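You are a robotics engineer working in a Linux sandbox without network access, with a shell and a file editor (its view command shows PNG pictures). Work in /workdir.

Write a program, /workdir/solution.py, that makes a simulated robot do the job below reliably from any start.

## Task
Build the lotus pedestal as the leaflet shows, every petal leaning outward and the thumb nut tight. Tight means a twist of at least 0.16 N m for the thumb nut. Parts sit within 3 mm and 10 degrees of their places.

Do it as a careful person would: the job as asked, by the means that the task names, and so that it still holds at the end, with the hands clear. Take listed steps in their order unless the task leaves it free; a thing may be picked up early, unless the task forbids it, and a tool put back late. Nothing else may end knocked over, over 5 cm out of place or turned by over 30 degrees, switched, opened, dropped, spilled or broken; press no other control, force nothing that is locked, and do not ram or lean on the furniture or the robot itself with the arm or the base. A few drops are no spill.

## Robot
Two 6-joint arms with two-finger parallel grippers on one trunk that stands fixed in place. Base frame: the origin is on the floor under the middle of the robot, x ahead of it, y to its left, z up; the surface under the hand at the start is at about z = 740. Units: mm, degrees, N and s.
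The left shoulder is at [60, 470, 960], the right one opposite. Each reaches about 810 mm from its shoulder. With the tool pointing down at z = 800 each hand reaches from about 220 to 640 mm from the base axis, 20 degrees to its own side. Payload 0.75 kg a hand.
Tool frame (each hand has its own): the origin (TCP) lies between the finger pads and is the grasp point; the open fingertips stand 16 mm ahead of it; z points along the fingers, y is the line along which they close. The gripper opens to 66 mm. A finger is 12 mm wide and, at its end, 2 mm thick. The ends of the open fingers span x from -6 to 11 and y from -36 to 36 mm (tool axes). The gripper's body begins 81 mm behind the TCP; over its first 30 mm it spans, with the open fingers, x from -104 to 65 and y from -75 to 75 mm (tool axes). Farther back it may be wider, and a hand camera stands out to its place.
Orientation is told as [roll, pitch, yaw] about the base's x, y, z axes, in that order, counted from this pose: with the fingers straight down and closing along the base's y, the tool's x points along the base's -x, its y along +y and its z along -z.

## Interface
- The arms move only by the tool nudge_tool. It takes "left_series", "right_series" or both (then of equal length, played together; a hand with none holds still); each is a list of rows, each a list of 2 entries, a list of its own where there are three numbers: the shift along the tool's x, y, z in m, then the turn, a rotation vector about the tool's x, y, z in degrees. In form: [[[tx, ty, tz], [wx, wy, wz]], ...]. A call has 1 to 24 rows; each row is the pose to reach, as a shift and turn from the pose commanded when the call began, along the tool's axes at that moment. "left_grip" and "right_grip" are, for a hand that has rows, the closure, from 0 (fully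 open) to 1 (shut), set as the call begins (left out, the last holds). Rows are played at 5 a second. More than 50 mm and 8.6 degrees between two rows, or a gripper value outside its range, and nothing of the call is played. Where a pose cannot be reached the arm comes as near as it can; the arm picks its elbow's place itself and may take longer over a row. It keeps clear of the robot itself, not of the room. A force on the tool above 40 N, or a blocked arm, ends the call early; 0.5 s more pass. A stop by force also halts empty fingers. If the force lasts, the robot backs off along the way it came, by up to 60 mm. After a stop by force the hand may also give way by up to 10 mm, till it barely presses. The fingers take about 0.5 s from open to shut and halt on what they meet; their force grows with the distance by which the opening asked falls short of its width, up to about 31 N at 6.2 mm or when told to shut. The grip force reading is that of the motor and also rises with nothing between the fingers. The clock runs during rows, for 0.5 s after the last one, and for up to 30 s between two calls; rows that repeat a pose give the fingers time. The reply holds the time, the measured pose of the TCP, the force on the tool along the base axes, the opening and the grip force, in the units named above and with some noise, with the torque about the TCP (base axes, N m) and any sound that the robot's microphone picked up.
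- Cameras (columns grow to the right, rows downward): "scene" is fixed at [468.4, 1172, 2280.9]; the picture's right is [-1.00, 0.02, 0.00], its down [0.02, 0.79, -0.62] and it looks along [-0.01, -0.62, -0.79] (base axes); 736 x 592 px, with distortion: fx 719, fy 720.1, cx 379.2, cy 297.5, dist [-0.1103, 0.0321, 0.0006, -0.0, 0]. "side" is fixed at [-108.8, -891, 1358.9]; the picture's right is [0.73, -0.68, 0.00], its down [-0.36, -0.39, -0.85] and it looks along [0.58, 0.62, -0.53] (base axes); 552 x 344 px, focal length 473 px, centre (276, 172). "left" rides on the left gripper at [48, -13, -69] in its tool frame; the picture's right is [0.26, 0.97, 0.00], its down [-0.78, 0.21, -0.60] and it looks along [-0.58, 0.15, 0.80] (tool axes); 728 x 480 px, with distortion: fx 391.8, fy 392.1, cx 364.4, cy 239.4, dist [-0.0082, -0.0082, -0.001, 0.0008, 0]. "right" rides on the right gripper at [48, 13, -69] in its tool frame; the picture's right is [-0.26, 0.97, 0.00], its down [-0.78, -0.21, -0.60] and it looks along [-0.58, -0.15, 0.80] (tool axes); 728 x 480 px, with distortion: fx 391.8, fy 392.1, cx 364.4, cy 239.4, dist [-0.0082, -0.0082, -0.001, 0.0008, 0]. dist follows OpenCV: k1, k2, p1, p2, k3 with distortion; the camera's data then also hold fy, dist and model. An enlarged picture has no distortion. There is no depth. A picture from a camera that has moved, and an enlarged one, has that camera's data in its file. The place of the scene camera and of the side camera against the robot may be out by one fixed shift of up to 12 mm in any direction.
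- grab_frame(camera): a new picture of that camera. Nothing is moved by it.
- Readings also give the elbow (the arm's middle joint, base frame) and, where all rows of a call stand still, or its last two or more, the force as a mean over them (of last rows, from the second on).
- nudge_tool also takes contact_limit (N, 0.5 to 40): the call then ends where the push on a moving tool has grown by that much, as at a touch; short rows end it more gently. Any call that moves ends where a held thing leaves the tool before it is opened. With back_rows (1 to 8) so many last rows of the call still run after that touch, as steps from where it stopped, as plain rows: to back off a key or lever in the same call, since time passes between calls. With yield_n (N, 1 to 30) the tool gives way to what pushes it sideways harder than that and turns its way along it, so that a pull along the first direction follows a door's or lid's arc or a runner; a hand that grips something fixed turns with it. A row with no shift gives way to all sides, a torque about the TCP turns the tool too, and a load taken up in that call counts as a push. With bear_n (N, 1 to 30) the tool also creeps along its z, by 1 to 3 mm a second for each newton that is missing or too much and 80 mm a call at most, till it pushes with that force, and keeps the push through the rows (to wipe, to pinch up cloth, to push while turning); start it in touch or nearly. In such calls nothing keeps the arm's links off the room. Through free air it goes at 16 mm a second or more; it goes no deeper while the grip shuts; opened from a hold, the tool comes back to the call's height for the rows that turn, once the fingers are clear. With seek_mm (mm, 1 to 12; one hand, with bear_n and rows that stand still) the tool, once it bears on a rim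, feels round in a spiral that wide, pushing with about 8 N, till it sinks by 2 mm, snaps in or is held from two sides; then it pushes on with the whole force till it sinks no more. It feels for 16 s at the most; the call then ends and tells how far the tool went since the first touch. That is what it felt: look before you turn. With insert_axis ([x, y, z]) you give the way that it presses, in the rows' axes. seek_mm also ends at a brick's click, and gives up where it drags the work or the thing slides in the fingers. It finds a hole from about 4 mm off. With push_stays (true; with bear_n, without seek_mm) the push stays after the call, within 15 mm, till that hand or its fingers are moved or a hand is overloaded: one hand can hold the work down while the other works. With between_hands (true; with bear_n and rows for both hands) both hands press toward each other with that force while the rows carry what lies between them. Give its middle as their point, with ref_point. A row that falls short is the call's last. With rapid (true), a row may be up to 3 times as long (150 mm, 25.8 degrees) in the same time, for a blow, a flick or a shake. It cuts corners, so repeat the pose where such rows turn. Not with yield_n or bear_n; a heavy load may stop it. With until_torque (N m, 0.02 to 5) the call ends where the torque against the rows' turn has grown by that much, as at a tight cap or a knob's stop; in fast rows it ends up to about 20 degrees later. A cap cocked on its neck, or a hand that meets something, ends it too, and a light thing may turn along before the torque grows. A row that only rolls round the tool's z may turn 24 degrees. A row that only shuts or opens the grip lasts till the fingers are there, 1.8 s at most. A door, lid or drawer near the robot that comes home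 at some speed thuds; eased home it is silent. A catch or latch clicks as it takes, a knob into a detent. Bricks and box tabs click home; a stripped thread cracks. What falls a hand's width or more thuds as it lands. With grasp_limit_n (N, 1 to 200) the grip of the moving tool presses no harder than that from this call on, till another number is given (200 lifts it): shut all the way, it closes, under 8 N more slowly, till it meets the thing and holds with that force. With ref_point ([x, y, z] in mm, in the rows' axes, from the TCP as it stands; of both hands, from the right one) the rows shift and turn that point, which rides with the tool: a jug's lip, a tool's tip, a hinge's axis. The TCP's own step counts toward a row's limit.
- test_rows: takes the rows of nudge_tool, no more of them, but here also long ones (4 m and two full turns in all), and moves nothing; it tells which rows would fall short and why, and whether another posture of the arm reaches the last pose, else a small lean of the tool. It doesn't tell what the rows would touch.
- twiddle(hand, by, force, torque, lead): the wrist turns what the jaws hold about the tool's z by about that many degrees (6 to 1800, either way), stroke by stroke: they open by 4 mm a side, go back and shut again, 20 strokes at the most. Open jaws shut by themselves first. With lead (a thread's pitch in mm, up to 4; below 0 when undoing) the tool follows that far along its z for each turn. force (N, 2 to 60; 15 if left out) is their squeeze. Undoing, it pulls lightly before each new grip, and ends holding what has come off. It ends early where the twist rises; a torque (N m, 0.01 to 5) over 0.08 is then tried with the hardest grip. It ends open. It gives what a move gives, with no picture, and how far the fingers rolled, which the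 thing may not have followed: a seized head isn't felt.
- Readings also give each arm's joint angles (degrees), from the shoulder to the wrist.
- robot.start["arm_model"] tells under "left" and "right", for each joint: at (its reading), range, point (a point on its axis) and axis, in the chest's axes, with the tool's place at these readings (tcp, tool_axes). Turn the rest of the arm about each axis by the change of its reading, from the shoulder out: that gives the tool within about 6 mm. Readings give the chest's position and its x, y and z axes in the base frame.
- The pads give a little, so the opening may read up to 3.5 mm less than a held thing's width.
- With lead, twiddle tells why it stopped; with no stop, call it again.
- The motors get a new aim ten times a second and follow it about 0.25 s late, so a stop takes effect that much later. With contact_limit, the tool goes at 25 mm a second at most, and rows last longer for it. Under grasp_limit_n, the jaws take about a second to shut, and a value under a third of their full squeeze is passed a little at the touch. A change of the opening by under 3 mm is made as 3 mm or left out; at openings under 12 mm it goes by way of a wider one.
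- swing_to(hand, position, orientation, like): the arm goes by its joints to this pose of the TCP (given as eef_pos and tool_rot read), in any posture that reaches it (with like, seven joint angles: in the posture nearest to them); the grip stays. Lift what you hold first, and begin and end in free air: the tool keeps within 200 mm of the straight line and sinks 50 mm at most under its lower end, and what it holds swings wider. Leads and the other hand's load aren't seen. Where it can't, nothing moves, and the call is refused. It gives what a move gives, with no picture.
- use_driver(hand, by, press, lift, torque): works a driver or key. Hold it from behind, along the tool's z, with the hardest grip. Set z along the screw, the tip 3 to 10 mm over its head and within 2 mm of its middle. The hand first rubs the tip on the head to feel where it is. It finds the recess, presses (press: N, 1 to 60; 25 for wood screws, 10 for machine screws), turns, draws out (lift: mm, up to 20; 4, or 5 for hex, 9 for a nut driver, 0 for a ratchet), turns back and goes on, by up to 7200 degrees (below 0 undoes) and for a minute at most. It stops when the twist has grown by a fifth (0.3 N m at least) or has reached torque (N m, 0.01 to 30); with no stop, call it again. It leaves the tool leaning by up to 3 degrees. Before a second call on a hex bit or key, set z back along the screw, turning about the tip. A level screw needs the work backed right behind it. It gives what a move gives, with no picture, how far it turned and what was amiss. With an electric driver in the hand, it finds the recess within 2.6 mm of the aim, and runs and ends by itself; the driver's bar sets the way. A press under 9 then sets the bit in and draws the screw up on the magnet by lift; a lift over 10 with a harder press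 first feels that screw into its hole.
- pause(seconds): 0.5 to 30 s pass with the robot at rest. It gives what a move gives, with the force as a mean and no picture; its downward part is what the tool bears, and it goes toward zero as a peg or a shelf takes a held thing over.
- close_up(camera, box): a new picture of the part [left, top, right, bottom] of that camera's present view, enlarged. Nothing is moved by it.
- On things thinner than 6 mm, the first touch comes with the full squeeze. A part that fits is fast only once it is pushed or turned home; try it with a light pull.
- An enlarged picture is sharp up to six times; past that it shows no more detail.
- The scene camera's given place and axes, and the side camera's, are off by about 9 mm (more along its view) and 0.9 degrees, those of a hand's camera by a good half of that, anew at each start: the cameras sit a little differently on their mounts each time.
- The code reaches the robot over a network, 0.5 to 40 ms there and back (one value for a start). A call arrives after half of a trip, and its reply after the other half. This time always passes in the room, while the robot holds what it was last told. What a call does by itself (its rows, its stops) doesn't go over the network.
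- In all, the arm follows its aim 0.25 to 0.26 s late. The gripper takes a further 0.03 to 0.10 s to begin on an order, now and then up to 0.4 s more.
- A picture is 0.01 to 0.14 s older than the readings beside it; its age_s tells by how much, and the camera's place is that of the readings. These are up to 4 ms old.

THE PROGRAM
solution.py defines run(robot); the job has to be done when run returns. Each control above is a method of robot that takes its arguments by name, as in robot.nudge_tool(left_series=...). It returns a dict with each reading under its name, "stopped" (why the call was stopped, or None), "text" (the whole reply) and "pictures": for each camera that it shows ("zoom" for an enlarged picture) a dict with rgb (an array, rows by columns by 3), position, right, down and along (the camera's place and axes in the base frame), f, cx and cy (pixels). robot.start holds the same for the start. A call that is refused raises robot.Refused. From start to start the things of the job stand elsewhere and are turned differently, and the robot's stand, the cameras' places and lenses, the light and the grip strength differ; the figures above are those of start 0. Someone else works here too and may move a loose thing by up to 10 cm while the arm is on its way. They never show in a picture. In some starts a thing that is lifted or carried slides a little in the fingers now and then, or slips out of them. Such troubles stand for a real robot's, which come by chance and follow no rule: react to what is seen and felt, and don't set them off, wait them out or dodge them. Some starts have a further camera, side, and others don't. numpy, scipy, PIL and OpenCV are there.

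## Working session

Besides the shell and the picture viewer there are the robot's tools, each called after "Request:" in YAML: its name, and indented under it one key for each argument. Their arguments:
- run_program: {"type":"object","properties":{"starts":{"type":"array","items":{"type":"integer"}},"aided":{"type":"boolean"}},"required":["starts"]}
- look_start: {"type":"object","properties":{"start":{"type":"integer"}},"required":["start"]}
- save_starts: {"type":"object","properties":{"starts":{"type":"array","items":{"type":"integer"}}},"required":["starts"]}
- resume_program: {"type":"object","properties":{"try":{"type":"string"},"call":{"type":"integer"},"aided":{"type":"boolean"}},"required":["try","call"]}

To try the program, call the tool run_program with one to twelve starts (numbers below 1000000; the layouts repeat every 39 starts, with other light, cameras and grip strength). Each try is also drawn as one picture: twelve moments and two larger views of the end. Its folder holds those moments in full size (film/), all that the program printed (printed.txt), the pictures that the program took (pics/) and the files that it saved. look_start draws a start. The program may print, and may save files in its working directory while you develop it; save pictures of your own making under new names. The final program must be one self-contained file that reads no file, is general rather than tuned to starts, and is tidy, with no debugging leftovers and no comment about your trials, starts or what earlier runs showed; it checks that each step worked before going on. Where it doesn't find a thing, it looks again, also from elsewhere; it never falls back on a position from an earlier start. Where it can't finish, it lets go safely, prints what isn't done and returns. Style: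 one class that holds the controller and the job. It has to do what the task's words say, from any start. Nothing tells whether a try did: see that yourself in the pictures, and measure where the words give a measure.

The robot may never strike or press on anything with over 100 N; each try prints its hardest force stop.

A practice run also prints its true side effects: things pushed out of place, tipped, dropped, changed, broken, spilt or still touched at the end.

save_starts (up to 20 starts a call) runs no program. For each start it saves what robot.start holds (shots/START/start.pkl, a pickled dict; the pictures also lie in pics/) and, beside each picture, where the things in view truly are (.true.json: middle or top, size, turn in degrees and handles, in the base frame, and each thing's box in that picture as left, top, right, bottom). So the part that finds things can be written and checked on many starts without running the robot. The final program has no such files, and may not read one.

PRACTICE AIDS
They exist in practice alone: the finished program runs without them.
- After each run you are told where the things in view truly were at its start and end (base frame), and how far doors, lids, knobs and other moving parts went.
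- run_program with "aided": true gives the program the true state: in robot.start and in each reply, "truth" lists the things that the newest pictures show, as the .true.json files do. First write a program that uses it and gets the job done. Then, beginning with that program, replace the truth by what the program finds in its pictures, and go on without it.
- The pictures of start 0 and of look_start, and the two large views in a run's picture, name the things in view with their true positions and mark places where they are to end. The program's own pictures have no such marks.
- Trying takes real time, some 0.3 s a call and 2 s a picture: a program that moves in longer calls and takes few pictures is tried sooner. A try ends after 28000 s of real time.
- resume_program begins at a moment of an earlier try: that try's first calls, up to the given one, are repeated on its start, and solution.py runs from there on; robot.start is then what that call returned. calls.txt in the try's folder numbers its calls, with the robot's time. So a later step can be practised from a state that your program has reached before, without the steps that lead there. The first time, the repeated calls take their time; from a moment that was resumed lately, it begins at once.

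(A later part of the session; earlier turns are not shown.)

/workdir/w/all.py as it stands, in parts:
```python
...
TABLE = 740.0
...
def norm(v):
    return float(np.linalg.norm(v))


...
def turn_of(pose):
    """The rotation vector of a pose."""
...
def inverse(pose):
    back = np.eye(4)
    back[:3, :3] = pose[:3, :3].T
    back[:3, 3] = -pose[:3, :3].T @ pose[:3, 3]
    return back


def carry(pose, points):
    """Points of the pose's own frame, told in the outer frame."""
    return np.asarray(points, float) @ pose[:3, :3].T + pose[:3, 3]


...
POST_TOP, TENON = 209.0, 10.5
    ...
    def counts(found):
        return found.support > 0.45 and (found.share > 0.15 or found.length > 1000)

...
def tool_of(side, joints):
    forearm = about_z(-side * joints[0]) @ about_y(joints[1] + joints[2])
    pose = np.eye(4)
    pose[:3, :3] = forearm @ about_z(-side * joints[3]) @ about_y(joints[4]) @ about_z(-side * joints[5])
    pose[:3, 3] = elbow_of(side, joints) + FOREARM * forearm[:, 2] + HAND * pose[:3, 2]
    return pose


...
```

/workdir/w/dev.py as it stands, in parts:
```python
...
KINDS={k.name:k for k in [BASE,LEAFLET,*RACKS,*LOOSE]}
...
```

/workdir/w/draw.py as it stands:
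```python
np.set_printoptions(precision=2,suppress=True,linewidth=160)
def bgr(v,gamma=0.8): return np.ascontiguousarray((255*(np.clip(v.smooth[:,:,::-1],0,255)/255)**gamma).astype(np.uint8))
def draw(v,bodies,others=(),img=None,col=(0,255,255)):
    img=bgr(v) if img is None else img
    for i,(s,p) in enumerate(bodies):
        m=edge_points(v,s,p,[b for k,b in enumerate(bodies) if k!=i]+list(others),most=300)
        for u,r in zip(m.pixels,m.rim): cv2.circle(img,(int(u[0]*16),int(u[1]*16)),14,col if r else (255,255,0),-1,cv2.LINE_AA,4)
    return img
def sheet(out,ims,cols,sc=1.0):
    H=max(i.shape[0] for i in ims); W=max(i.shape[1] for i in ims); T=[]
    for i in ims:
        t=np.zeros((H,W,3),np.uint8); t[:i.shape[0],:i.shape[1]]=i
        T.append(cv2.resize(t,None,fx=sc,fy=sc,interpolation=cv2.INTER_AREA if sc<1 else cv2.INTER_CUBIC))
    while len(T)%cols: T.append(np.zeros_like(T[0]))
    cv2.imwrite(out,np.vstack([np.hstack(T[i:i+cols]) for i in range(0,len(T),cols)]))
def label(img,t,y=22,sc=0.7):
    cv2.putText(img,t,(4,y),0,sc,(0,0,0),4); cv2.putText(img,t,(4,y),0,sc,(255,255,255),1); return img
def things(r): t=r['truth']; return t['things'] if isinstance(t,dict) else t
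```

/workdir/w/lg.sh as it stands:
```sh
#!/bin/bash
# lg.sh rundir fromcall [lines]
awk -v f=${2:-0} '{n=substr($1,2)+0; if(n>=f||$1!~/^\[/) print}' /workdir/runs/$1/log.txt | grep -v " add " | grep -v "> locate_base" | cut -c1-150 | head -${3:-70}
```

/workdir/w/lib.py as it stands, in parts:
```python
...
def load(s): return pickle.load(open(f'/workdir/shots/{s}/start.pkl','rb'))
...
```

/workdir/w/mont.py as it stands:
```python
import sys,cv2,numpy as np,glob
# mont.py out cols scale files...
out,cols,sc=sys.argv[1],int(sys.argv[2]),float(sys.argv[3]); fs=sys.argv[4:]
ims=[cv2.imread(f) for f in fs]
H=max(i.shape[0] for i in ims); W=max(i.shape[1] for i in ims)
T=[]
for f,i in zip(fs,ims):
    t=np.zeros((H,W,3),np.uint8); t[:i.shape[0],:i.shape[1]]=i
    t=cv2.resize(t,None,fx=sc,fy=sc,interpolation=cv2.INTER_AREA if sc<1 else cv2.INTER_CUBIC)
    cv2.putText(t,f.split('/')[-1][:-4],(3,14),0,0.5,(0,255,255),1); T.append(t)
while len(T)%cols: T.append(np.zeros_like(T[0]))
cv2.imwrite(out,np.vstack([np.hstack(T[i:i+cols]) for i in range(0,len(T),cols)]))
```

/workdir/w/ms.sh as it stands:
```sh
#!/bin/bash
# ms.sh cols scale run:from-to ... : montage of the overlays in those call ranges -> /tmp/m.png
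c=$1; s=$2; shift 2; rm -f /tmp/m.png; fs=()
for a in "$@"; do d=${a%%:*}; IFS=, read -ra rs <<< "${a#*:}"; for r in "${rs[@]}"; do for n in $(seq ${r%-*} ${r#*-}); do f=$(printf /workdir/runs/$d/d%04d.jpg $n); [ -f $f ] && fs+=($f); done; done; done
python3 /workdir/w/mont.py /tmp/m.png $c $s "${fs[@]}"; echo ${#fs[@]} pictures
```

```bash
cd /workdir; bash w/lg.sh 027_start0 1047 34; rm -f /tmp/m.png; bash w/ms.sh 3 0.6 027_start0:1052-1075
```

```text
[1053 1521s]  true_view view1052 -> 0.52
[1053 1521s]  true_view view1053 -> 0.43
[1053 1521s]  measure_load right -> 0.79 [-0.1 -0.0 1.9 -0.1 -0.7 -1.4]
[1056 1524s]  settle right -> 1.48
[1060 1528s]  settle right -> 1.46
[1063 1531s]  settle right -> 0.82
[1064 1533s]  peck right -> [0.8 1.0 0.0]
[1066 1535s]  grip right -> 41.50
[1066 1535s] > turn_nut
[1070 1538s]  true_view view1069 -> 0.64
[1070 1538s]  sight_nut left -> thumb nut@[387.9 -76.8 939.0]
[1070 1538s]  > straddle right thumb nut@[387.9 -76.8 939.0] -155.00
[1071 1542s]   roll -155.00 True q6 -154.29 M 0.00 w 41.50 err [-0.1 -0.6 -3.3] yaw 53.22
[1072 1542s]   settle right -> 1.00
[1073 1543s]  grip right -> 5.10
[1074 1544s]  grip right -> 56.20
[1075 1546s]  !! turn_nut RuntimeError("the thumb nut isn't on the stud")
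[1075 1546s] > search_for thumb nut
[1075 1546s]  > survey right 30.40
[1091 1568s] > fetch right thumb nut@[589.0 -467.2 747.0]
[1091 1568s]  > inspect right thumb nut@[589.0 -467.2 747.0]
[1095 1576s]   identify_afresh thumb nut@[589.0 -467.2 747.0] -> thumb nut@[589.0 -467.2 747.0]
[1095 1576s]   !! inspect RuntimeError("the thumb nut isn't where it was")
[1095 1576s] > search_for thumb nut
[1095 1576s]  > survey right -44.83
[1112 1602s] > fetch left thumb nut@[375.4 61.8 755.0]
[1112 1602s]  > inspect left thumb nut@[375.4 61.8 755.0]
[1116 1609s]   identify_afresh thumb nut@[375.4 61.8 755.0] -> thumb nut@[375.4 61.8 755.0]
[1116 1609s]   !! inspect RuntimeError("the thumb nut isn't where it was")
[1116 1609s] > search_for thumb nut
[1116 1609s]  > survey right 35.72
[1133 1636s] > fetch right thumb nut@[589.7 -467.0 747.0]
[1133 1636s]  > inspect right thumb nut@[589.7 -467.0 747.0]
[1137 1643s]   identify_afresh thumb nut@[589.7 -467.0 747.0] -> thumb nut@[589.7 -467.0 747.0]
5 pictures
```

View /tmp/m.png

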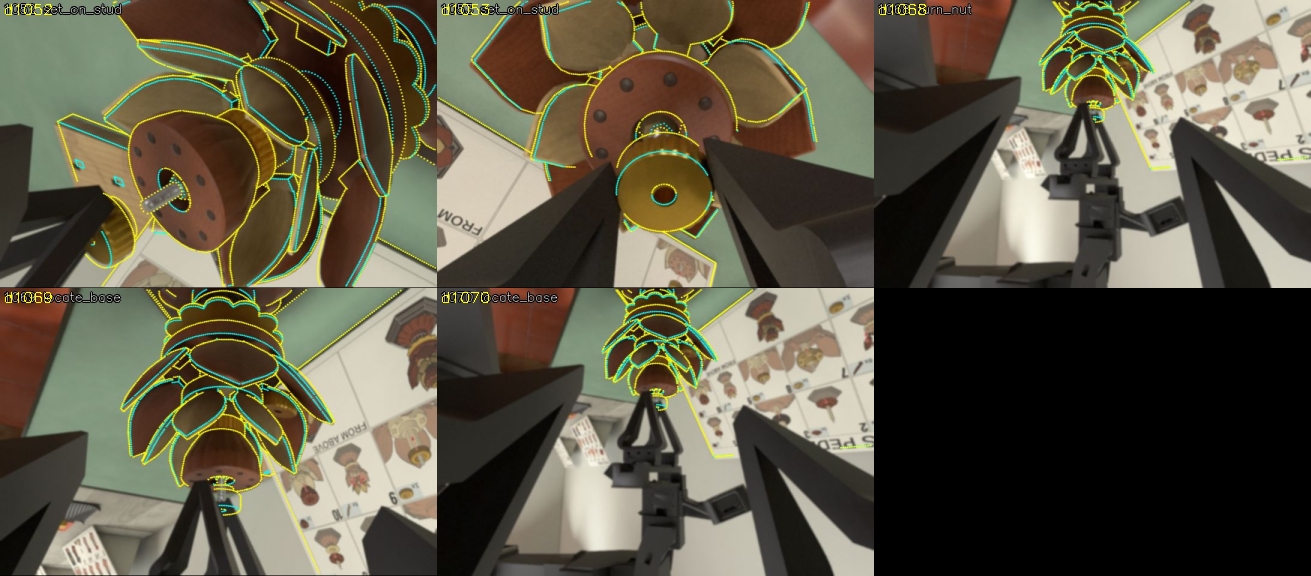

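```bash
cd /workdir; cat > /tmp/e3.py <<'EOF'
exec(open('/workdir/w/dev.py').read())
import re
np.set_printoptions(precision=1,suppress=True,linewidth=200)
for d in sorted(glob.glob('/workdir/runs/02[47]_*')):
    T=open(d+'/log.txt').read().split('\n'); L={e['n']:e for e in pickle.load(open(d+'/log.pkl','rb'))}; D=pickle.load(open(d+'/views.pkl','rb'))
    for i,l in enumerate(T):
        if '> turn_nut' in l and 'peck' in T[i-2]:
            n=int(re.match(r'\[(\d+)',T[i-2])[1]); V=[V for V in D['views'] if V['n']<n][-1]; W=V['world']; s=list(W['loads'])[0]; hold=W['loads'][s][1]
            base=[p for k,p,_ in W['things'] if k=='base'][0]; off=D['cal'][s][0]
            zs=[(tool_of(s,L[k]['read'][s]+off)@hold)[2,3]-TABLE-POST_TOP for k in range(V['n']+1,n+3) if 'read' in L[k]]
            e=(tool_of(s,L[n+1]['read'][s]+off)@hold)[:2,3]-base[:2,3]
            nxt=[x for x in T[i:i+8] if 'sight_nut' in x]
            print(d[-11:],n,np.array(zs),'xy',e,nxt[0].split()[-1] if nxt else '')
EOF
python3 /tmp/e3.py
```

```text
(no output)
```

```bash
cd /workdir; sed -i "s/if '> turn_nut' in l and 'peck' in T\[i-2\]/if '> turn_nut' in l and 'peck' in T[i-2] or '> turn_nut' in l and 'peck' in T[i-3]/; s/n=int(re.match(r'\\\\\[(\\\\d+)',T\[i-2\])\[1\])/n=int(re.match(r'\\\\[(\\\\d+)',T[i-2] if 'peck' in T[i-2] else T[i-3])[1])/" /tmp/e3.py; python3 /tmp/e3.py
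```

```text
/024_start0 997 [  0.2   1.8  -8.2  -9.6 -12.1] xy [ 0.5 -0.2] 939.1]
024_start11 797 [ -0.6  -1.    4.9  -7.  -11.1 -11.2] xy [ 1.1 -0.2] 938.5]
024_start12 759 [ -2.9   1.2   6.   -4.6 -12.2 -14.1] xy [0.6 0.6] 938.5]
024_start15 1114 [ -0.2   0.1   4.4  -8.9 -11.3 -13.6] xy [-0.2  0.4] 
/024_start2 935 [-2.   1.   3.8 -4.1 -4.2 -3.9] xy [0.1 0.2] 
/024_start3 778 [ -0.9   2.8  -6.4 -11.9 -13.1] xy [-0.8  0.8] 937.5]
/024_start6 683 [  1.8  -7.4 -12.2 -11.5] xy [-0.1  0.2] 938.1]
/024_start7 797 [ -0.1   2.5  -2.7   3.6  -8.3  -9.1 -12.5] xy [-1.2  1.2] 938.1]
/027_start0 1064 [  0.8   0.8   1.   -3.6   0.7   5.1   4.6  -3.6   1.5   2.4  -3.8  -4.9 -14.2] xy [2.8 2. ] 939.0]
027_start14 1029 [ -0.4   2.2   3.9 -10.1 -10.5 -12.2] xy [-0.3  0.1] 938.6]
027_start15 943 [  0.8   2.1   3.8  -9.1 -10.6 -10.6] xy [-0.4  0.2] 938.4]
027_start16 814 [-1.5 -1.8 -1.3 -7.4 -9.3 -9.1] xy [0.  0.2] 938.3]
/027_start2 998 [  1.9  -6.1 -10.4 -11.6] xy [ 0.2 -0.7] 938.4]
027_start21 1010 [  2.1   1.8  -7.1 -10.4 -12.2] xy [-0.6 -0.1] 938.1]
027_start26 957 [ -2.8   1.7   3.4 -10.6 -10.6 -11. ] xy [-1.3 -1. ] 938.6]
/027_start3 666 [ -0.8   4.9   5.3  -8.6  -8.7 -15.8] xy [0.1 0.5] 938.2]
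027_start33 1023 [-0.3  2.3  2.  -3.   1.1  0.7  0.6 -3.   0.8  0.9  1.1 -2.9 -0.2  4.1 -6.1 -8.9 -9. ] xy [-0.7 -0.3] 938.6]
/027_start9 824 [ -3.2   1.    2.9  -3.2   3.   -1.6  -1.8 -10.8 -10.9 -10.9] xy [ 0.4 -1.3] 938.4]
```

```bash
cd /workdir; bash w/lg.sh 027_start16 583 200 | grep -v "settle" | head -48; rm -f /tmp/m.png; bash w/ms.sh 3 0.6 027_start16:592-672
```

```text
[586 867s]  grip left -> 5.10
[587 868s]  grip right -> 47.00
[589 870s]  grip right -> 65.90
[590 870s]  measure_load left -> 0.73 [0.5 -0.8 -0.1 1.2 -0.2 -1.0]
[590 870s] > insert left
[600 889s]  true_view view597 -> 0.63
[600 889s]  true_view view600 -> 0.60
[600 889s]  true_view view597 -> 0.54
[600 889s]  true_view view600 -> 0.57
[600 889s]  petal_in -> sup=0.11 share=0.51 rise=0.0
[600 889s]  measure_load left -> 0.73 [0.7 -0.3 0.3 -1.3 0.1 -2.5]
[630 920s]  peck left -> None
[631 921s]  !! insert RuntimeError('the small petal missed its slot')
[631 921s] > insert left
[640 942s]  true_view view637 -> 0.63
[640 942s]  true_view view640 -> 0.60
[640 942s]  true_view view637 -> 0.54
[640 942s]  true_view view640 -> 0.56
[640 942s]  petal_in -> sup=0.10 share=0.46 rise=0.0
[640 942s]  measure_load left -> 0.72 [-2.6 0.7 -0.9 -0.5 -0.2 -0.1]
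[669 972s]  peck left -> None
[670 973s]  !! insert RuntimeError('the small petal missed its slot')
[670 973s] > insert left
[679 991s]  true_view view676 -> 0.59
[679 991s]  true_view view679 -> 0.58
[679 991s]  true_view view676 -> 0.54
[679 991s]  true_view view679 -> 0.57
[679 991s]  petal_in -> sup=0.20 share=0.59 rise=0.0
[679 991s]  measure_load left -> 0.72 [0.2 0.1 0.4 -0.7 1.1 0.4]
[709 1021s]  peck left -> None
[710 1022s]  !! insert RuntimeError('the small petal missed its slot')
[710 1022s] > lay_down left
[714 1031s]  grip left -> 21.30
[715 1033s] > arrange_base 110
[717 1037s]  > shift_base right [387.5 -44.7 740.0 0.0 0.0 -6.7]
[719 1040s]   true_view view719 -> 0.61
[722 1044s]   grip right -> 15.70
[727 1058s]   grip right -> 35.60
[729 1060s] > fetch left small petal@[483.2 591.7 751.5]
[729 1060s]  > inspect left small petal@[483.2 591.7 751.5]
[733 1067s]   identify_afresh small petal@[483.2 591.7 751.5] -> small petal@[479.6 604.1 746.9]
[733 1067s]  plan_petal_grasp left -> {width=35.72 style=(0,0,0) cost=0.42 opening=47.72 room=10.00}
[733 1067s]  > take left small petal@[479.6 604.1 746.9] {width=35.72 style=(0,0,0) cost=0.42 opening=47.72 room=10.00}
[741 1080s]   grip left -> 35.10
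[743 1082s]   measure_load left -> 0.86 [2.1 -0.0 0.1 -0.8 0.6 1.2]
[743 1082s] > hand_over left
[743 1082s]  meeting left -> ([452.8 134.7 936.1 130.6 72.7 -56.0],{width=5.13 style=(0,0) cost=0.49})
[747 1094s]  measure_load left -> 0.80 [1.0 -0.0 -0.3 -0.1 -0.3 0.0]
7 pictures
```

View /tmp/m.png

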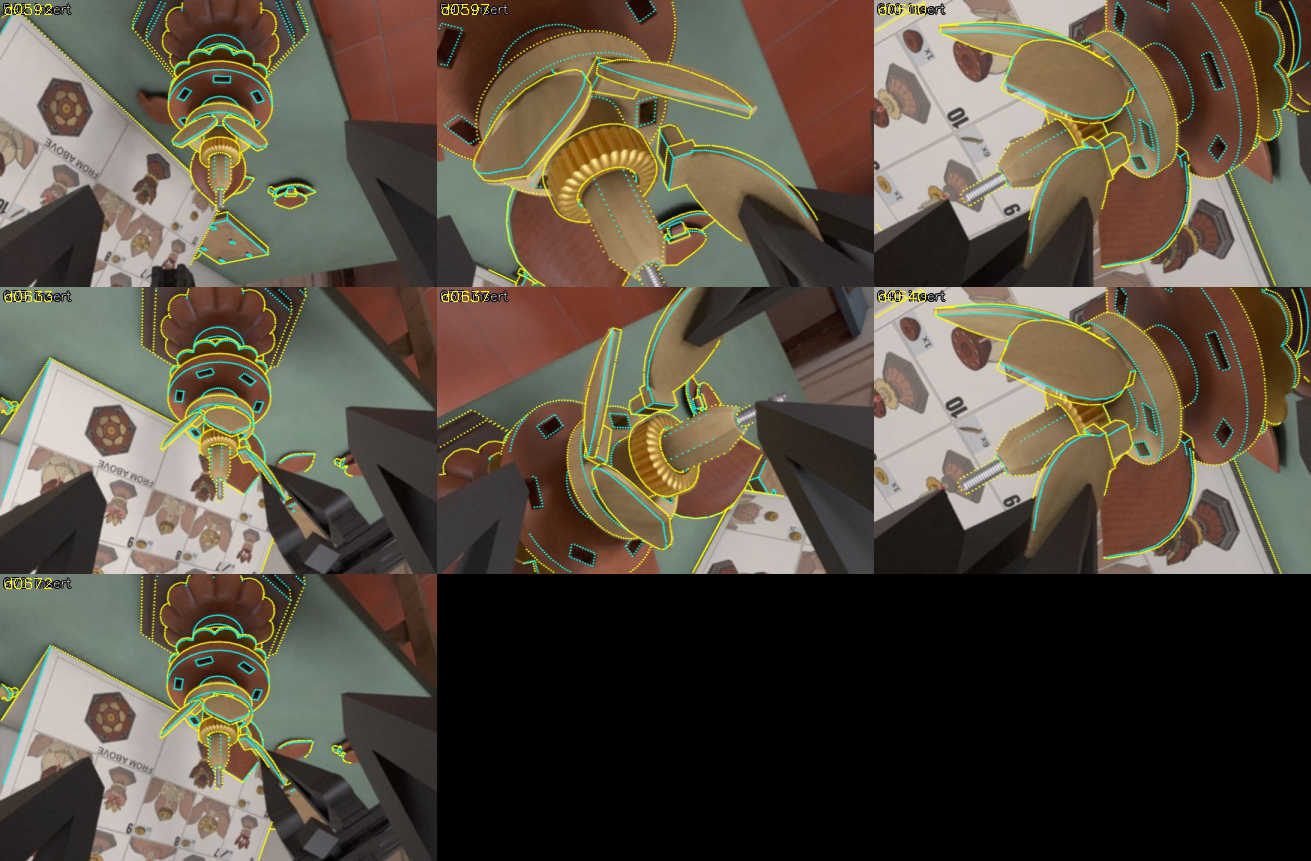

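```bash
cd /workdir; cat > /tmp/pk.py <<'EOF'
exec(open('/workdir/w/dev.py').read())
import re
np.set_printoptions(precision=1,suppress=True,linewidth=200)
def path(d,n):
    """tenon tip in the slot's frame for the calls after view n"""
    d='/workdir/runs/'+d
    L={e['n']:e for e in pickle.load(open(d+'/log.pkl','rb'))}; D=pickle.load(open(d+'/views.pkl','rb'))
    V=[V for V in D['views'] if V['n']==n][0]; W=V['world']; s=list(W['loads'])[0]; hold=W['loads'][s][1]; kind=KINDS[W['loads'][s][0]]
    ring=[p for k,p,_ in W['things'] if k==kind.ring.name][0]; off=D['cal'][s][0]; here=V['tools'][s]@hold
    slot=min((ring@x for x in kind.ring.slots),key=lambda p:norm((p-here)[:3,3])); k=n+1; out=[]
    while k in L and 'read' in L[k] and L[k]['tag']=='insert':
        P=inverse(slot)@tool_of(s,L[k]['read'][s]+off)@hold; nm='left' if s==1 else 'right'
        out.append((k,L[k]['kw'].get(nm+'_series'),carry(P,-Z*TENON),turn_of(P),np.array(L[k][nm+'_ft_force'])@slot[:3,:3],L[k]['aim'][s]-L[k]['read'][s],L[k]['read'][s])); k+=1
    return out
if __name__=='__main__':
    o=path(sys.argv[1],int(sys.argv[2])); print(o[0][-1])
    for r in o: print(*r[:-1])
EOF
python3 /tmp/pk.py 027_start16 600
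```

```text
[ 66.6  29.6  78.6 -24.3  48.9 134.1]
601 3 [-0.7  1.6  6.2] [ 0.5  0.  -0.1] [ 0.  -1.1  2. ] [ 0.5 -0.9 -0.3 -1.3 -0.1  0.7]
602 1 [-0.7  0.7  3.5] [ 0.2  0.2 -0.4] [-0.5  1.1  2. ] [ 0.6 -0.8 -0.5 -1.3  0.3  0.7]
603 1 [-1.2  0.1  3.1] [ 0.   0.4 -0.4] [ 2.2 -2.   0.8] [ 0.6 -0.8 -1.  -1.1  0.8  0.4]
604 4 [-1.2  2.9 -0.1] [ 0.5  0.4 -0.4] [ 0.7 -0.5  4.4] [ 0.4 -0.7 -0.2 -1.2 -0.1  0.8]
605 2 [0.8 2.4 1.4] [ 0.2 -0.3 -0.3] [-1.1  0.6 -2.8] [ 0.4 -3.6 -0.6 -1.   0.4  0.5]
606 1 [-1.1  0.3  4.6] [ 0.3  0.  -0.1] [-2.5  2.5 -1.8] [ 0.3 -3.6 -0.5 -1.1  0.3  0.5]
607 1 [-1.6 -0.1  5.4] [ 0.2  0.1 -0.2] [ 2.1 -1.9  0.9] [ 0.7 -1.3 -0.3 -1.4  0.2  0.8]
608 5 [-3.6  3.7 -0.2] [ 0.6  0.6 -0.7] [ 1.8  0.2 12. ] [ 0.6 -0.9  0.  -1.2  0.3  1.2]
609 3 [-0.5  1.5  4.7] [ 0.2  0.4 -0.7] [-2.9  2.3 -2.5] [ 0.6 -3.3 -0.7 -1.3  0.9  1. ]
610 1 [ 0.2 -1.3  3.4] [-0.1  0.3 -0.1] [-2.   1.9  1.9] [ 0.7 -1.2 -1.  -0.9  1.1  0.2]
611 1 [ 2.  -0.6  2.7] [-0.2  0.  -0. ] [ 0.1 -0.2  0.8] [ 0.6 -1.2 -1.1 -0.3  1.1  0. ]
612 4 [-0.6  2.1 -0.1] [ 0.6  0.4 -0.2] [ 0.1 -0.4  3.7] [ 0.2 -0.6 -0.3 -1.2  0.   0.7]
613 2 [0.2 1.  0.9] [ 0.3 -0.1 -0.1] [ 5.1 -3.8 -0.9] [ 0.1 -0.9 -1.3 -0.8  0.8  0.1]
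614 1 [-2.4  0.   3.6] [ 0.  -0.2  0.1] [ 4.7 -5.1  0. ] [ 0.3 -1.2 -0.6 -1.1  0.3  0.5]
615 1 [-3.3  1.4  4.2] [ 0.1  0.1 -0. ] [-0.9  1.6 -1.2] [ 0.5 -3.4 -0.  -1.2 -0.2  0.4]
616 5 [-3.4  4.6 -0.2] [ 0.7  0.5 -0.5] [0.8 1.4 9.4] [ 0.4 -0.8 -0.1 -1.2  0.2  0.9]
617 3 [-0.8  3.4  5.6] [ 0.6  0.4 -0.3] [-3.4  2.5 -1.7] [ 0.5 -3.1 -1.  -1.   1.   0.5]
618 1 [1.2 0.6 4.7] [ 0.1 -0.2 -0. ] [ 3.2 -5.1 -0.2] [ 0.6 -1.  -1.2 -1.3  0.7  0.6]
619 1 [-0.8  1.9  5.5] [-0.1  0.5 -0.3] [ 2.5 -2.7  1.6] [ 0.5 -0.8 -1.3 -0.8  0.3  0.2]
620 5 [-3.1  3.2 -0.3] [ 0.4  0.9 -0.4] [ 4.6 -2.1  8.3] [ 0.2 -0.6 -0.6 -0.6  0.5  0.6]
621 3 [-0.7 -1.7  2.4] [ 0.5 -0.  -0.1] [-4.5  2.7 -2. ] [ 0.4 -3.3 -0.8 -0.9  0.9  0.4]
622 4 [-1.6  0.8 -1.6] [ 0.4  0.3 -0.3] [ 3.1 -0.6  7.3] [ 0.5 -0.8 -0.3 -1.1  0.   0.7]
623 3 [-0.  -0.4  2.6] [ 0.1  0.3 -0.4] [-0.5 -0.4 -2.6] [ 0.7 -3.5 -0.9 -1.   0.9  0.6]
624 1 [2.5 0.8 5.2] [-0.4  0.  -0.2] [-0.1 -1.1 -2.8] [ 0.5 -3.5 -0.4 -1.   0.2  0.5]
625 1 [-0.   0.4  6.3] [ 0.1  0.3 -0.1] [-5.2  4.2 -1.4] [ 0.3 -3.4 -0.2 -1.1 -0.2  0.5]
626 5 [-1.   3.6 -0.2] [ 0.7  0.7 -0.4] [-0.5  0.4  5.8] [ 0.5 -0.8 -0.2 -0.9  0.3  0.6]
627 3 [-1.   0.1  1. ] [ 0.3 -0.1  0. ] [ 6.2 -5.3  0.2] [ 0.2 -0.9 -1.4 -0.6  0.9 -0.1]
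628 1 [-3.   0.1  1.9] [ 0.3 -0.   0. ] [ 5.4 -4.1 -0.6] [ 0.3 -1.  -1.4 -0.8  1.2  0.3]
629 1 [-3.2 -0.3  4. ] [-0.  -0.1 -0. ] [ 2.7 -1.9 -2.1] [ 0.6 -3.2 -1.  -1.   0.8  0.6]
630 4 [-4.6  2.4 -0.2] [ 0.4  0.2 -0.2] [ 3.6 -1.1  9.2] [ 0.5 -1.   0.4 -1.3 -0.6  1. ]
631 4 [-0.4  1.3 20.7] [ 0.6  0.1 -0.2] [-2.2  3.5 -2.6] [ 0.6 -3.2 -1.  -0.9  0.8  0.4]
632 None [-0.3  1.3 22.6] [ 0.7  0.2 -0.1] [-2.5  1.9 -1.9] [ 0.6 -3.  -1.  -1.   0.7  0.4]
```

```bash
cd /workdir; cat > /tmp/pk2.py <<'EOF'
__name__='x'
exec(open('/tmp/pk.py').read())
for d in sorted(glob.glob('/workdir/runs/%s_*'%sys.argv[1])):
    T=open(d+'/log.txt').read().split('\n'); d=os.path.basename(d); counts=[]
    for i,l in enumerate(T):
        m=re.match(r'\[(\d+) .*peck \w+ -> (\S+)',l)
        if not m: continue
        j=max(k for k in range(i) if 'measure_load' in T[k]); n=int(re.match(r'\[(\d+)',T[j])[1])
        try: o=[r for r in path(d,n) if r[0]<=int(m[1])]
        except Exception: continue
        dips=[r for r in o if r[1] and r[1]>=3 and r[2][2]<0.5]
        counts.append(len(dips))
        miss='missed' in ' '.join(T[i:i+6])
        if len(dips)>2 or miss: print(d[4:],n,'MISS' if miss else 'ok',*[r[2] for r in dips],'rot',dips[0][3] if dips else '')
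    print(d,counts)
EOF
python3 /tmp/pk2.py 027 | cut -c1-230
```

```text
start0 314 MISS [-1.6 -2.7 -0.6] [-1.  -0.7 -2.4] [ 0.2 -2.5 -0.6] [-3.3 -1.5 -0.5] [-2.7  0.5 -0.4] [-1.9 -2.2 -0.8] [ 0.9 -1.3 -2.6] [-3.8 -1.5 -0.4] rot [-0.7  0.6 -0.2]
start0 461 ok [-2.2 -2.6 -0.4] [-0.5 -2.3 -1.7] [ 0.8 -0.9 -8.2] rot [-0.1  0.9  0.6]
start0 724 ok [-1.4 -0.2 -1.3] [-1.2  0.8 -1.2] [-0.3  0.2 -1.5] [-2.1 -0.3 -4.6] rot [0.  0.3 0.1]
start0 837 ok [-0.8  0.5 -2.1] [-1.2  1.1 -1.8] [ 0.6  1.1 -3.6] [-3.1  1.1  0.1] [-2.8  1.  -0.1] [ 0.7  0.3 -5.5] rot [-0.2  0.3 -0. ]
027_start0 [1, 1, 8, 2, 2, 3, 2, 1, 1, 4, 2, 6, 2]
start12 469 ok [-3.1  2.4 -0.2] [-3.8  0.8 -0.3] [ 0.7  0.2 -7.2] rot [0.7 0.7 0. ]
027_start12 [1, 2, 2, 1, 1, 3, 1]
start14 213 ok [-3.6  0.2 -0.3] [-2.9  1.2 -0.2] [-1.1 -1.3 -0.3] [-4.7  0.6  0.1] [-3.2  0.6 -0.3] [-3.8 -2.3 -0.1] [ 0.3 -0.1 -4.1] rot [0.2 1.1 0. ]
start14 285 ok [-1.8 -2.8 -0.2] [-1.7 -3.3 -0.5] [-0.5 -4.  -0.5] [-2.3 -2.4 -0.6] [ 0.1  0.3 -7.2] rot [-0.5  0.4  0.5]
start14 783 MISS [0.3 1.2 0. ] [-3.7  2.4  0.5] rot [ 0.2  1.  -0.3]
027_start14 [7, 5, 1, 1, 1, 1, 1, 2, 1, 2, 2, 1]
start15 738 ok [-0.4  0.3 -0.9] [-0.3 -0.1 -3.4] [-0.3 -0.4 -6.7] rot [-0.1 -0.1 -0.1]
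027_start15 [1, 1, 1, 1, 1, 2, 1, 1, 1, 3, 1, 1]
start16 415 MISS [-1.3  0.6 -2.1] [-4.3  0.8 -0.3] [ 0.9  0.  -0.8] [-2.9  2.1 -0.1] [-3.8  1.3 -1.5] [-3.5  4.9 -0.1] [ 1.6 -0.7  0.2] [-3.6  1.5 -0.1] [-1.7  2.8 -0.1] [-5.1  0.  -0.1] rot [ 0.4  0.4 -0.2]
start16 452 ok [-4.2  0.5 -0.2] [-3.   2.2 -0.2] [-1.   2.2 -0.5] [-4.9  0.5 -0.1] [-2.8  2.  -0.3] [ 1.3 -1.7  0.3] [-1.  -1.5 -5. ] rot [ 0.2  1.  -0.1]
start16 516 ok [-0.4  3.1 -0.3] [-1.8  2.5 -0.5] [-0.3  0.6 -2.5] [-1.2  2.1 -1.6] [-1.6  5.  -0.5] [-0.1  0.1 -6.3] rot [ 0.8  0.6 -0.1]
start16 600 MISS [-1.2  2.9 -0.1] [-3.6  3.7 -0.2] [-0.6  2.1 -0.1] [-3.4  4.6 -0.2] [-3.1  3.2 -0.3] [-1.6  0.8 -1.6] [-1.   3.6 -0.2] [-4.6  2.4 -0.2] rot [ 0.5  0.4 -0.4]
start16 640 MISS [-2.7  3.8  0.4] [-4.2  3.9  0.5] [-3.5  5.   0.5] [-3.   2.5  0.3] [1.5 4.3 0.2] [-4.4  4.9  0.2] rot [ 0.9  0.7 -0.2]
start16 679 MISS [-2.   3.5 -0.1] [-3.1  1.2 -0.1] [-0.9  4.2 -0.1] [-3.5  3.5 -0.1] [-3.   3.7 -0.1] [-2.9  0.3  0.1] [ 0.1  0.8 -2.5] [-0.7  1.3 -0.4] [-3.9  3.5 -0.2] rot [ 0.4  0.6 -0.3]
027_start16 [1, 10, 7, 6, 8, 6, 9]
start2 292 MISS [-0.1 -1.7 -2.5] [ 0.5  1.9 -0.8] [ 1.5 -2.3 -0.5] [ 2.3 -2.6 -0.8] [-0.2  1.8  0.1] [-0.3 -1.7 -1.1] [-0.3 -0.7 -0.8] [ 0.5 -3.6 -1.1] [ 2.4 -2.4 -0.9] [-0.8 -2.  -1.6] rot [-0.6 -0.   0.1]
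start2 648 MISS [-2.   2.7  0.4] [-0.2  2.4 -3.4] [ 1.  -0.5 -0.4] [ 0.7  3.4 -0.1] [-3.   2.7  0.1] [-1.3  2.9 -1.5] [ 1.1 -1.3 -0.2] [-2.1  1.3  0.1] [ 1.1  3.6 -0.2] [-3.2  3.1 -0.1] rot [0.8 0.7 0. ]
027_start2 [1, 1, 10, 1, 1, 2, 1, 1, 10, 2, 2, 1, 1, 2]
start21 385 ok [-1.7 -2.4 -0.2] [-1.8 -1.2 -0.5] [-1.2 -2.3 -0.4] [-3.2 -1.  -0.4] [-0.4  1.4 -6.5] rot [-0.5  0.6  0.1]
start21 505 ok [-3.2 -2.  -0.6] [ 2.6  2.4 -0.1] [-1.7 -0.1 -2.2] [-0.2 -0.2 -5.9] rot [0.1 0.7 0.4]
start21 754 ok [-1.4 -0.2 -0.7] [-3.2 -0.7  0.5] [-1.2 -3.7  0.2] [-2.9 -1.7 -0.4] [-2.2 -1.8 -0. ] [-1.1 -1.5  0.5] [-1.7 -4.3  0.4] [ 0.8 -0.6 -4.4] rot [-0.3  0.1 -0.1]
start21 835 ok [-2.8  2.9 -0. ] [-0.5  0.3 -2.8] [-0.1  0.1 -0.2] [-3.4  0.9  0.4] [-0.2  2.3 -9.6] rot [-0.3  1.3 -0.3]
027_start21 [1, 1, 1, 5, 1, 4, 1, 1, 2, 8, 5]
start26 796 ok [-1.1 -0.3 -3.4] [ 0.6 -0.1 -0.1] [-1.  -1.1 -0.9] [ 0.2 -0.6 -6. ] rot [0.2 0.3 0.4]
027_start26 [1, 1, 1, 1, 1, 1, 1, 1, 1, 1, 4, 1]
027_start3 [2, 1, 1, 1, 1, 1, 1, 2]
start33 559 ok [-1.6  1.4 -1.5] [-0.4  2.3 -2. ] [ 1.1  2.  -0.6] [-0.9  2.3 -0.1] [-3.4  2.3 -0.2] [-0.1  3.7 -0.1] [-2.8  4.7  0.2] [-1.8 -2.1 -0.1] [ 0.5  1.1 -5.3] rot [0.4 0.8 0.1]
start33 632 ok [-1.1  2.2 -0.2] [-0.4  2.5 -0.2] [ 1.5  3.7 -0.6] [ 1.6  2.  -0.4] [-1.7  3.4 -0.3] [ 1.   2.5 -0.3] [-0.5  4.9 -0.4] [ 2.6  0.9 -0.4] [-0.3 -1.2 -5.4] rot [0.8 0.4 0.1]
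start33 878 MISS [1.  5.9 0.2] [0.4 3.5 0.3] [1.6 2.4 0.3] [-2.3 -0.   0.2] [-1.9  2.3  0.2] [0.6 3.2 0.4] [2.7 5.6 0.3] [-1.3  4.6  0.2] rot [ 0.4  0.5 -0.7]
027_start33 [1, 1, 1, 1, 1, 1, 9, 9, 2, 1, 8]
start7 282 MISS [-2.3  1.2 -1.1] [ 0.8  2.1 -3.1] [ 4.  -1.7 -3.3] [-1.5  0.6 -1.2] [-2.8  1.1 -1.1] [-2.5  1.9 -1.3] [-2.5 -0.9 -1.4] [-0.1  1.9 -1.3] [-4.   1.9 -1. ] rot [ 0.5  0.5 -0.1]
027_start7 [2, 9, 1, 1, 2, 1, 2]
start9 341 ok [-1.2 -2.6 -0.2] [-0.2 -0.5 -2.6] [-0.1 -2.1 -0.4] [-3.5 -1.6 -0.2] [-1.5  0.4 -0.1] [ 0.2 -1.9 -1.5] [ 2.   0.9 -5.4] rot [-0.2  0.7  0.3]
027_start9 [1, 1, 7, 1, 1, 1, 1]
```

```bash
cd /workdir; grep -l seek_mm w/*.py old/*/* old/*.py 2>/dev/null | head
```

```text
(no output)
```

```bash
cd /workdir; grep -rl "seek_mm\|bear_n" runs/*/calls.txt runs/*/*.py 2>/dev/null | head; ls runs/027_start2 | grep -v "^d[0-9]" | head -20; ls old
```

```text
calls.txt
film
film.png
log.pkl
log.txt
pics
printed.txt
solution.py
views.pkl
a_geom.py
b_vision.py
c6
c7
dev.py
```

```bash
cd /workdir; bash w/lg.sh 027_start21 845 300 | grep -v "settle\|true_view\|petal_in\|> inspect" | cut -c1-135 | head -42; rm -f /tmp/m.png; bash w/ms.sh 3 0.6 027_start21:858-945
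```

```text
[855 1269s]  peck left -> [-0.9 -1.3 0.0]
[856 1270s]  lower left -> 0.56
[857 1270s]  stands_on_ring right -> False
[858 1271s]  grip left -> 21.10
[859 1272s]  > confirm_petal right small petal [19.5 -12.2 137.0 0.0 0.0 -31.9]
[860 1272s] > fetch right small petal@[696.8 -359.2 746.8]
[863 1282s]  plan_petal_grasp right -> None
[863 1282s]  plan_push right -> {worth=23.35 change=[-44.2 -165.1 0.0 0.0 0.0 -45.0]}
[863 1282s]  > push right small petal@[697.1 -359.2 746.8] {worth=23.35 change=[-44.2 -165.1 0.0 0.0 0.0 -45.0]}
[871 1298s] > fetch right small petal@[635.2 -521.6 746.8]
[875 1305s]   identify_afresh small petal@[635.2 -521.6 746.8] -> small petal@[635.2 -521.6 746.8] cpu 4
[875 1305s]   !! inspect RuntimeError("the small petal isn't where it was")
[875 1305s] > fetch right small petal@[576.4 -471.7 751.1]
[879 1316s]   identify_afresh small petal@[576.4 -471.7 751.1] -> small petal@[576.4 -471.7 751.1] cpu 7
[879 1316s]   !! inspect RuntimeError("the small petal isn't where it was")
[879 1316s] > count_petals
[884 1333s] > search_for small petal
[884 1333s]  > survey right 30.40
[901 1361s] > fetch right small petal@[700.8 -373.2 747.6]
[906 1373s]   identify_afresh small petal@[700.6 -373.1 746.7] -> small petal@[700.6 -373.1 746.7]
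[906 1373s]  plan_petal_grasp right -> None
[906 1373s]  plan_push right -> {worth=21.41 change=[2.2 -90.2 0.0 0.0 0.0 -1.6]}
[906 1373s]  > push right small petal@[700.6 -373.1 746.7] {worth=21.41 change=[2.2 -90.2 0.0 0.0 0.0 -1.6]}
[911 1391s] > fetch right small petal@[702.3 -463.6 746.7]
[915 1397s]   identify_afresh small petal@[702.3 -463.6 746.7] -> small petal@[702.3 -463.6 746.7] cpu 4
[915 1397s]   !! inspect RuntimeError("the small petal isn't where it was")
[915 1397s] > fetch right small petal@[698.6 -389.8 745.4]
[919 1409s]   identify_afresh small petal@[697.7 -390.8 746.6] -> small petal@[697.7 -390.8 746.6]
[919 1409s]  plan_petal_grasp right -> None
[919 1409s]  plan_push right -> {worth=30.74 change=[-10.4 -109.0 0.0 0.0 0.0 39.6]}
[919 1409s]  > push right small petal@[697.7 -390.8 746.6] {worth=30.74 change=[-10.4 -109.0 0.0 0.0 0.0 39.6]}
[924 1425s] > fetch right small petal@[700.2 -490.6 746.6]
[928 1432s]   identify_afresh small petal@[700.2 -490.6 746.6] -> small petal@[678.4 -488.3 748.3]
[928 1432s]  plan_petal_grasp right -> None
[928 1432s]  plan_push right -> {worth=20.71 change=[-14.8 18.5 0.0 0.0 0.0 -51.3]}
[928 1432s]  > push right small petal@[678.4 -488.3 748.3] {worth=20.71 change=[-14.8 18.5 0.0 0.0 0.0 -51.3]}
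[934 1443s] > fetch right small petal@[652.5 -452.9 748.3]
[938 1449s]   identify_afresh small petal@[652.5 -452.9 748.3] -> small petal@[665.5 -464.9 746.6]
[938 1449s]  plan_petal_grasp right -> {width=38.47 style=(30,-36,180) cost=2.24 opening=50.47 room=5.69}
[938 1449s]  > take right small petal@[665.5 -464.9 746.6] {width=38.47 style=(30,-36,180) cost=2.24 opening=50.47 room=5.69}
[944 1460s]   grip right -> 37.80
[946 1462s]   measure_load right -> 0.81 [1.0 0.3 -0.1 -0.5 -0.2 -0.8]
26 pictures
```

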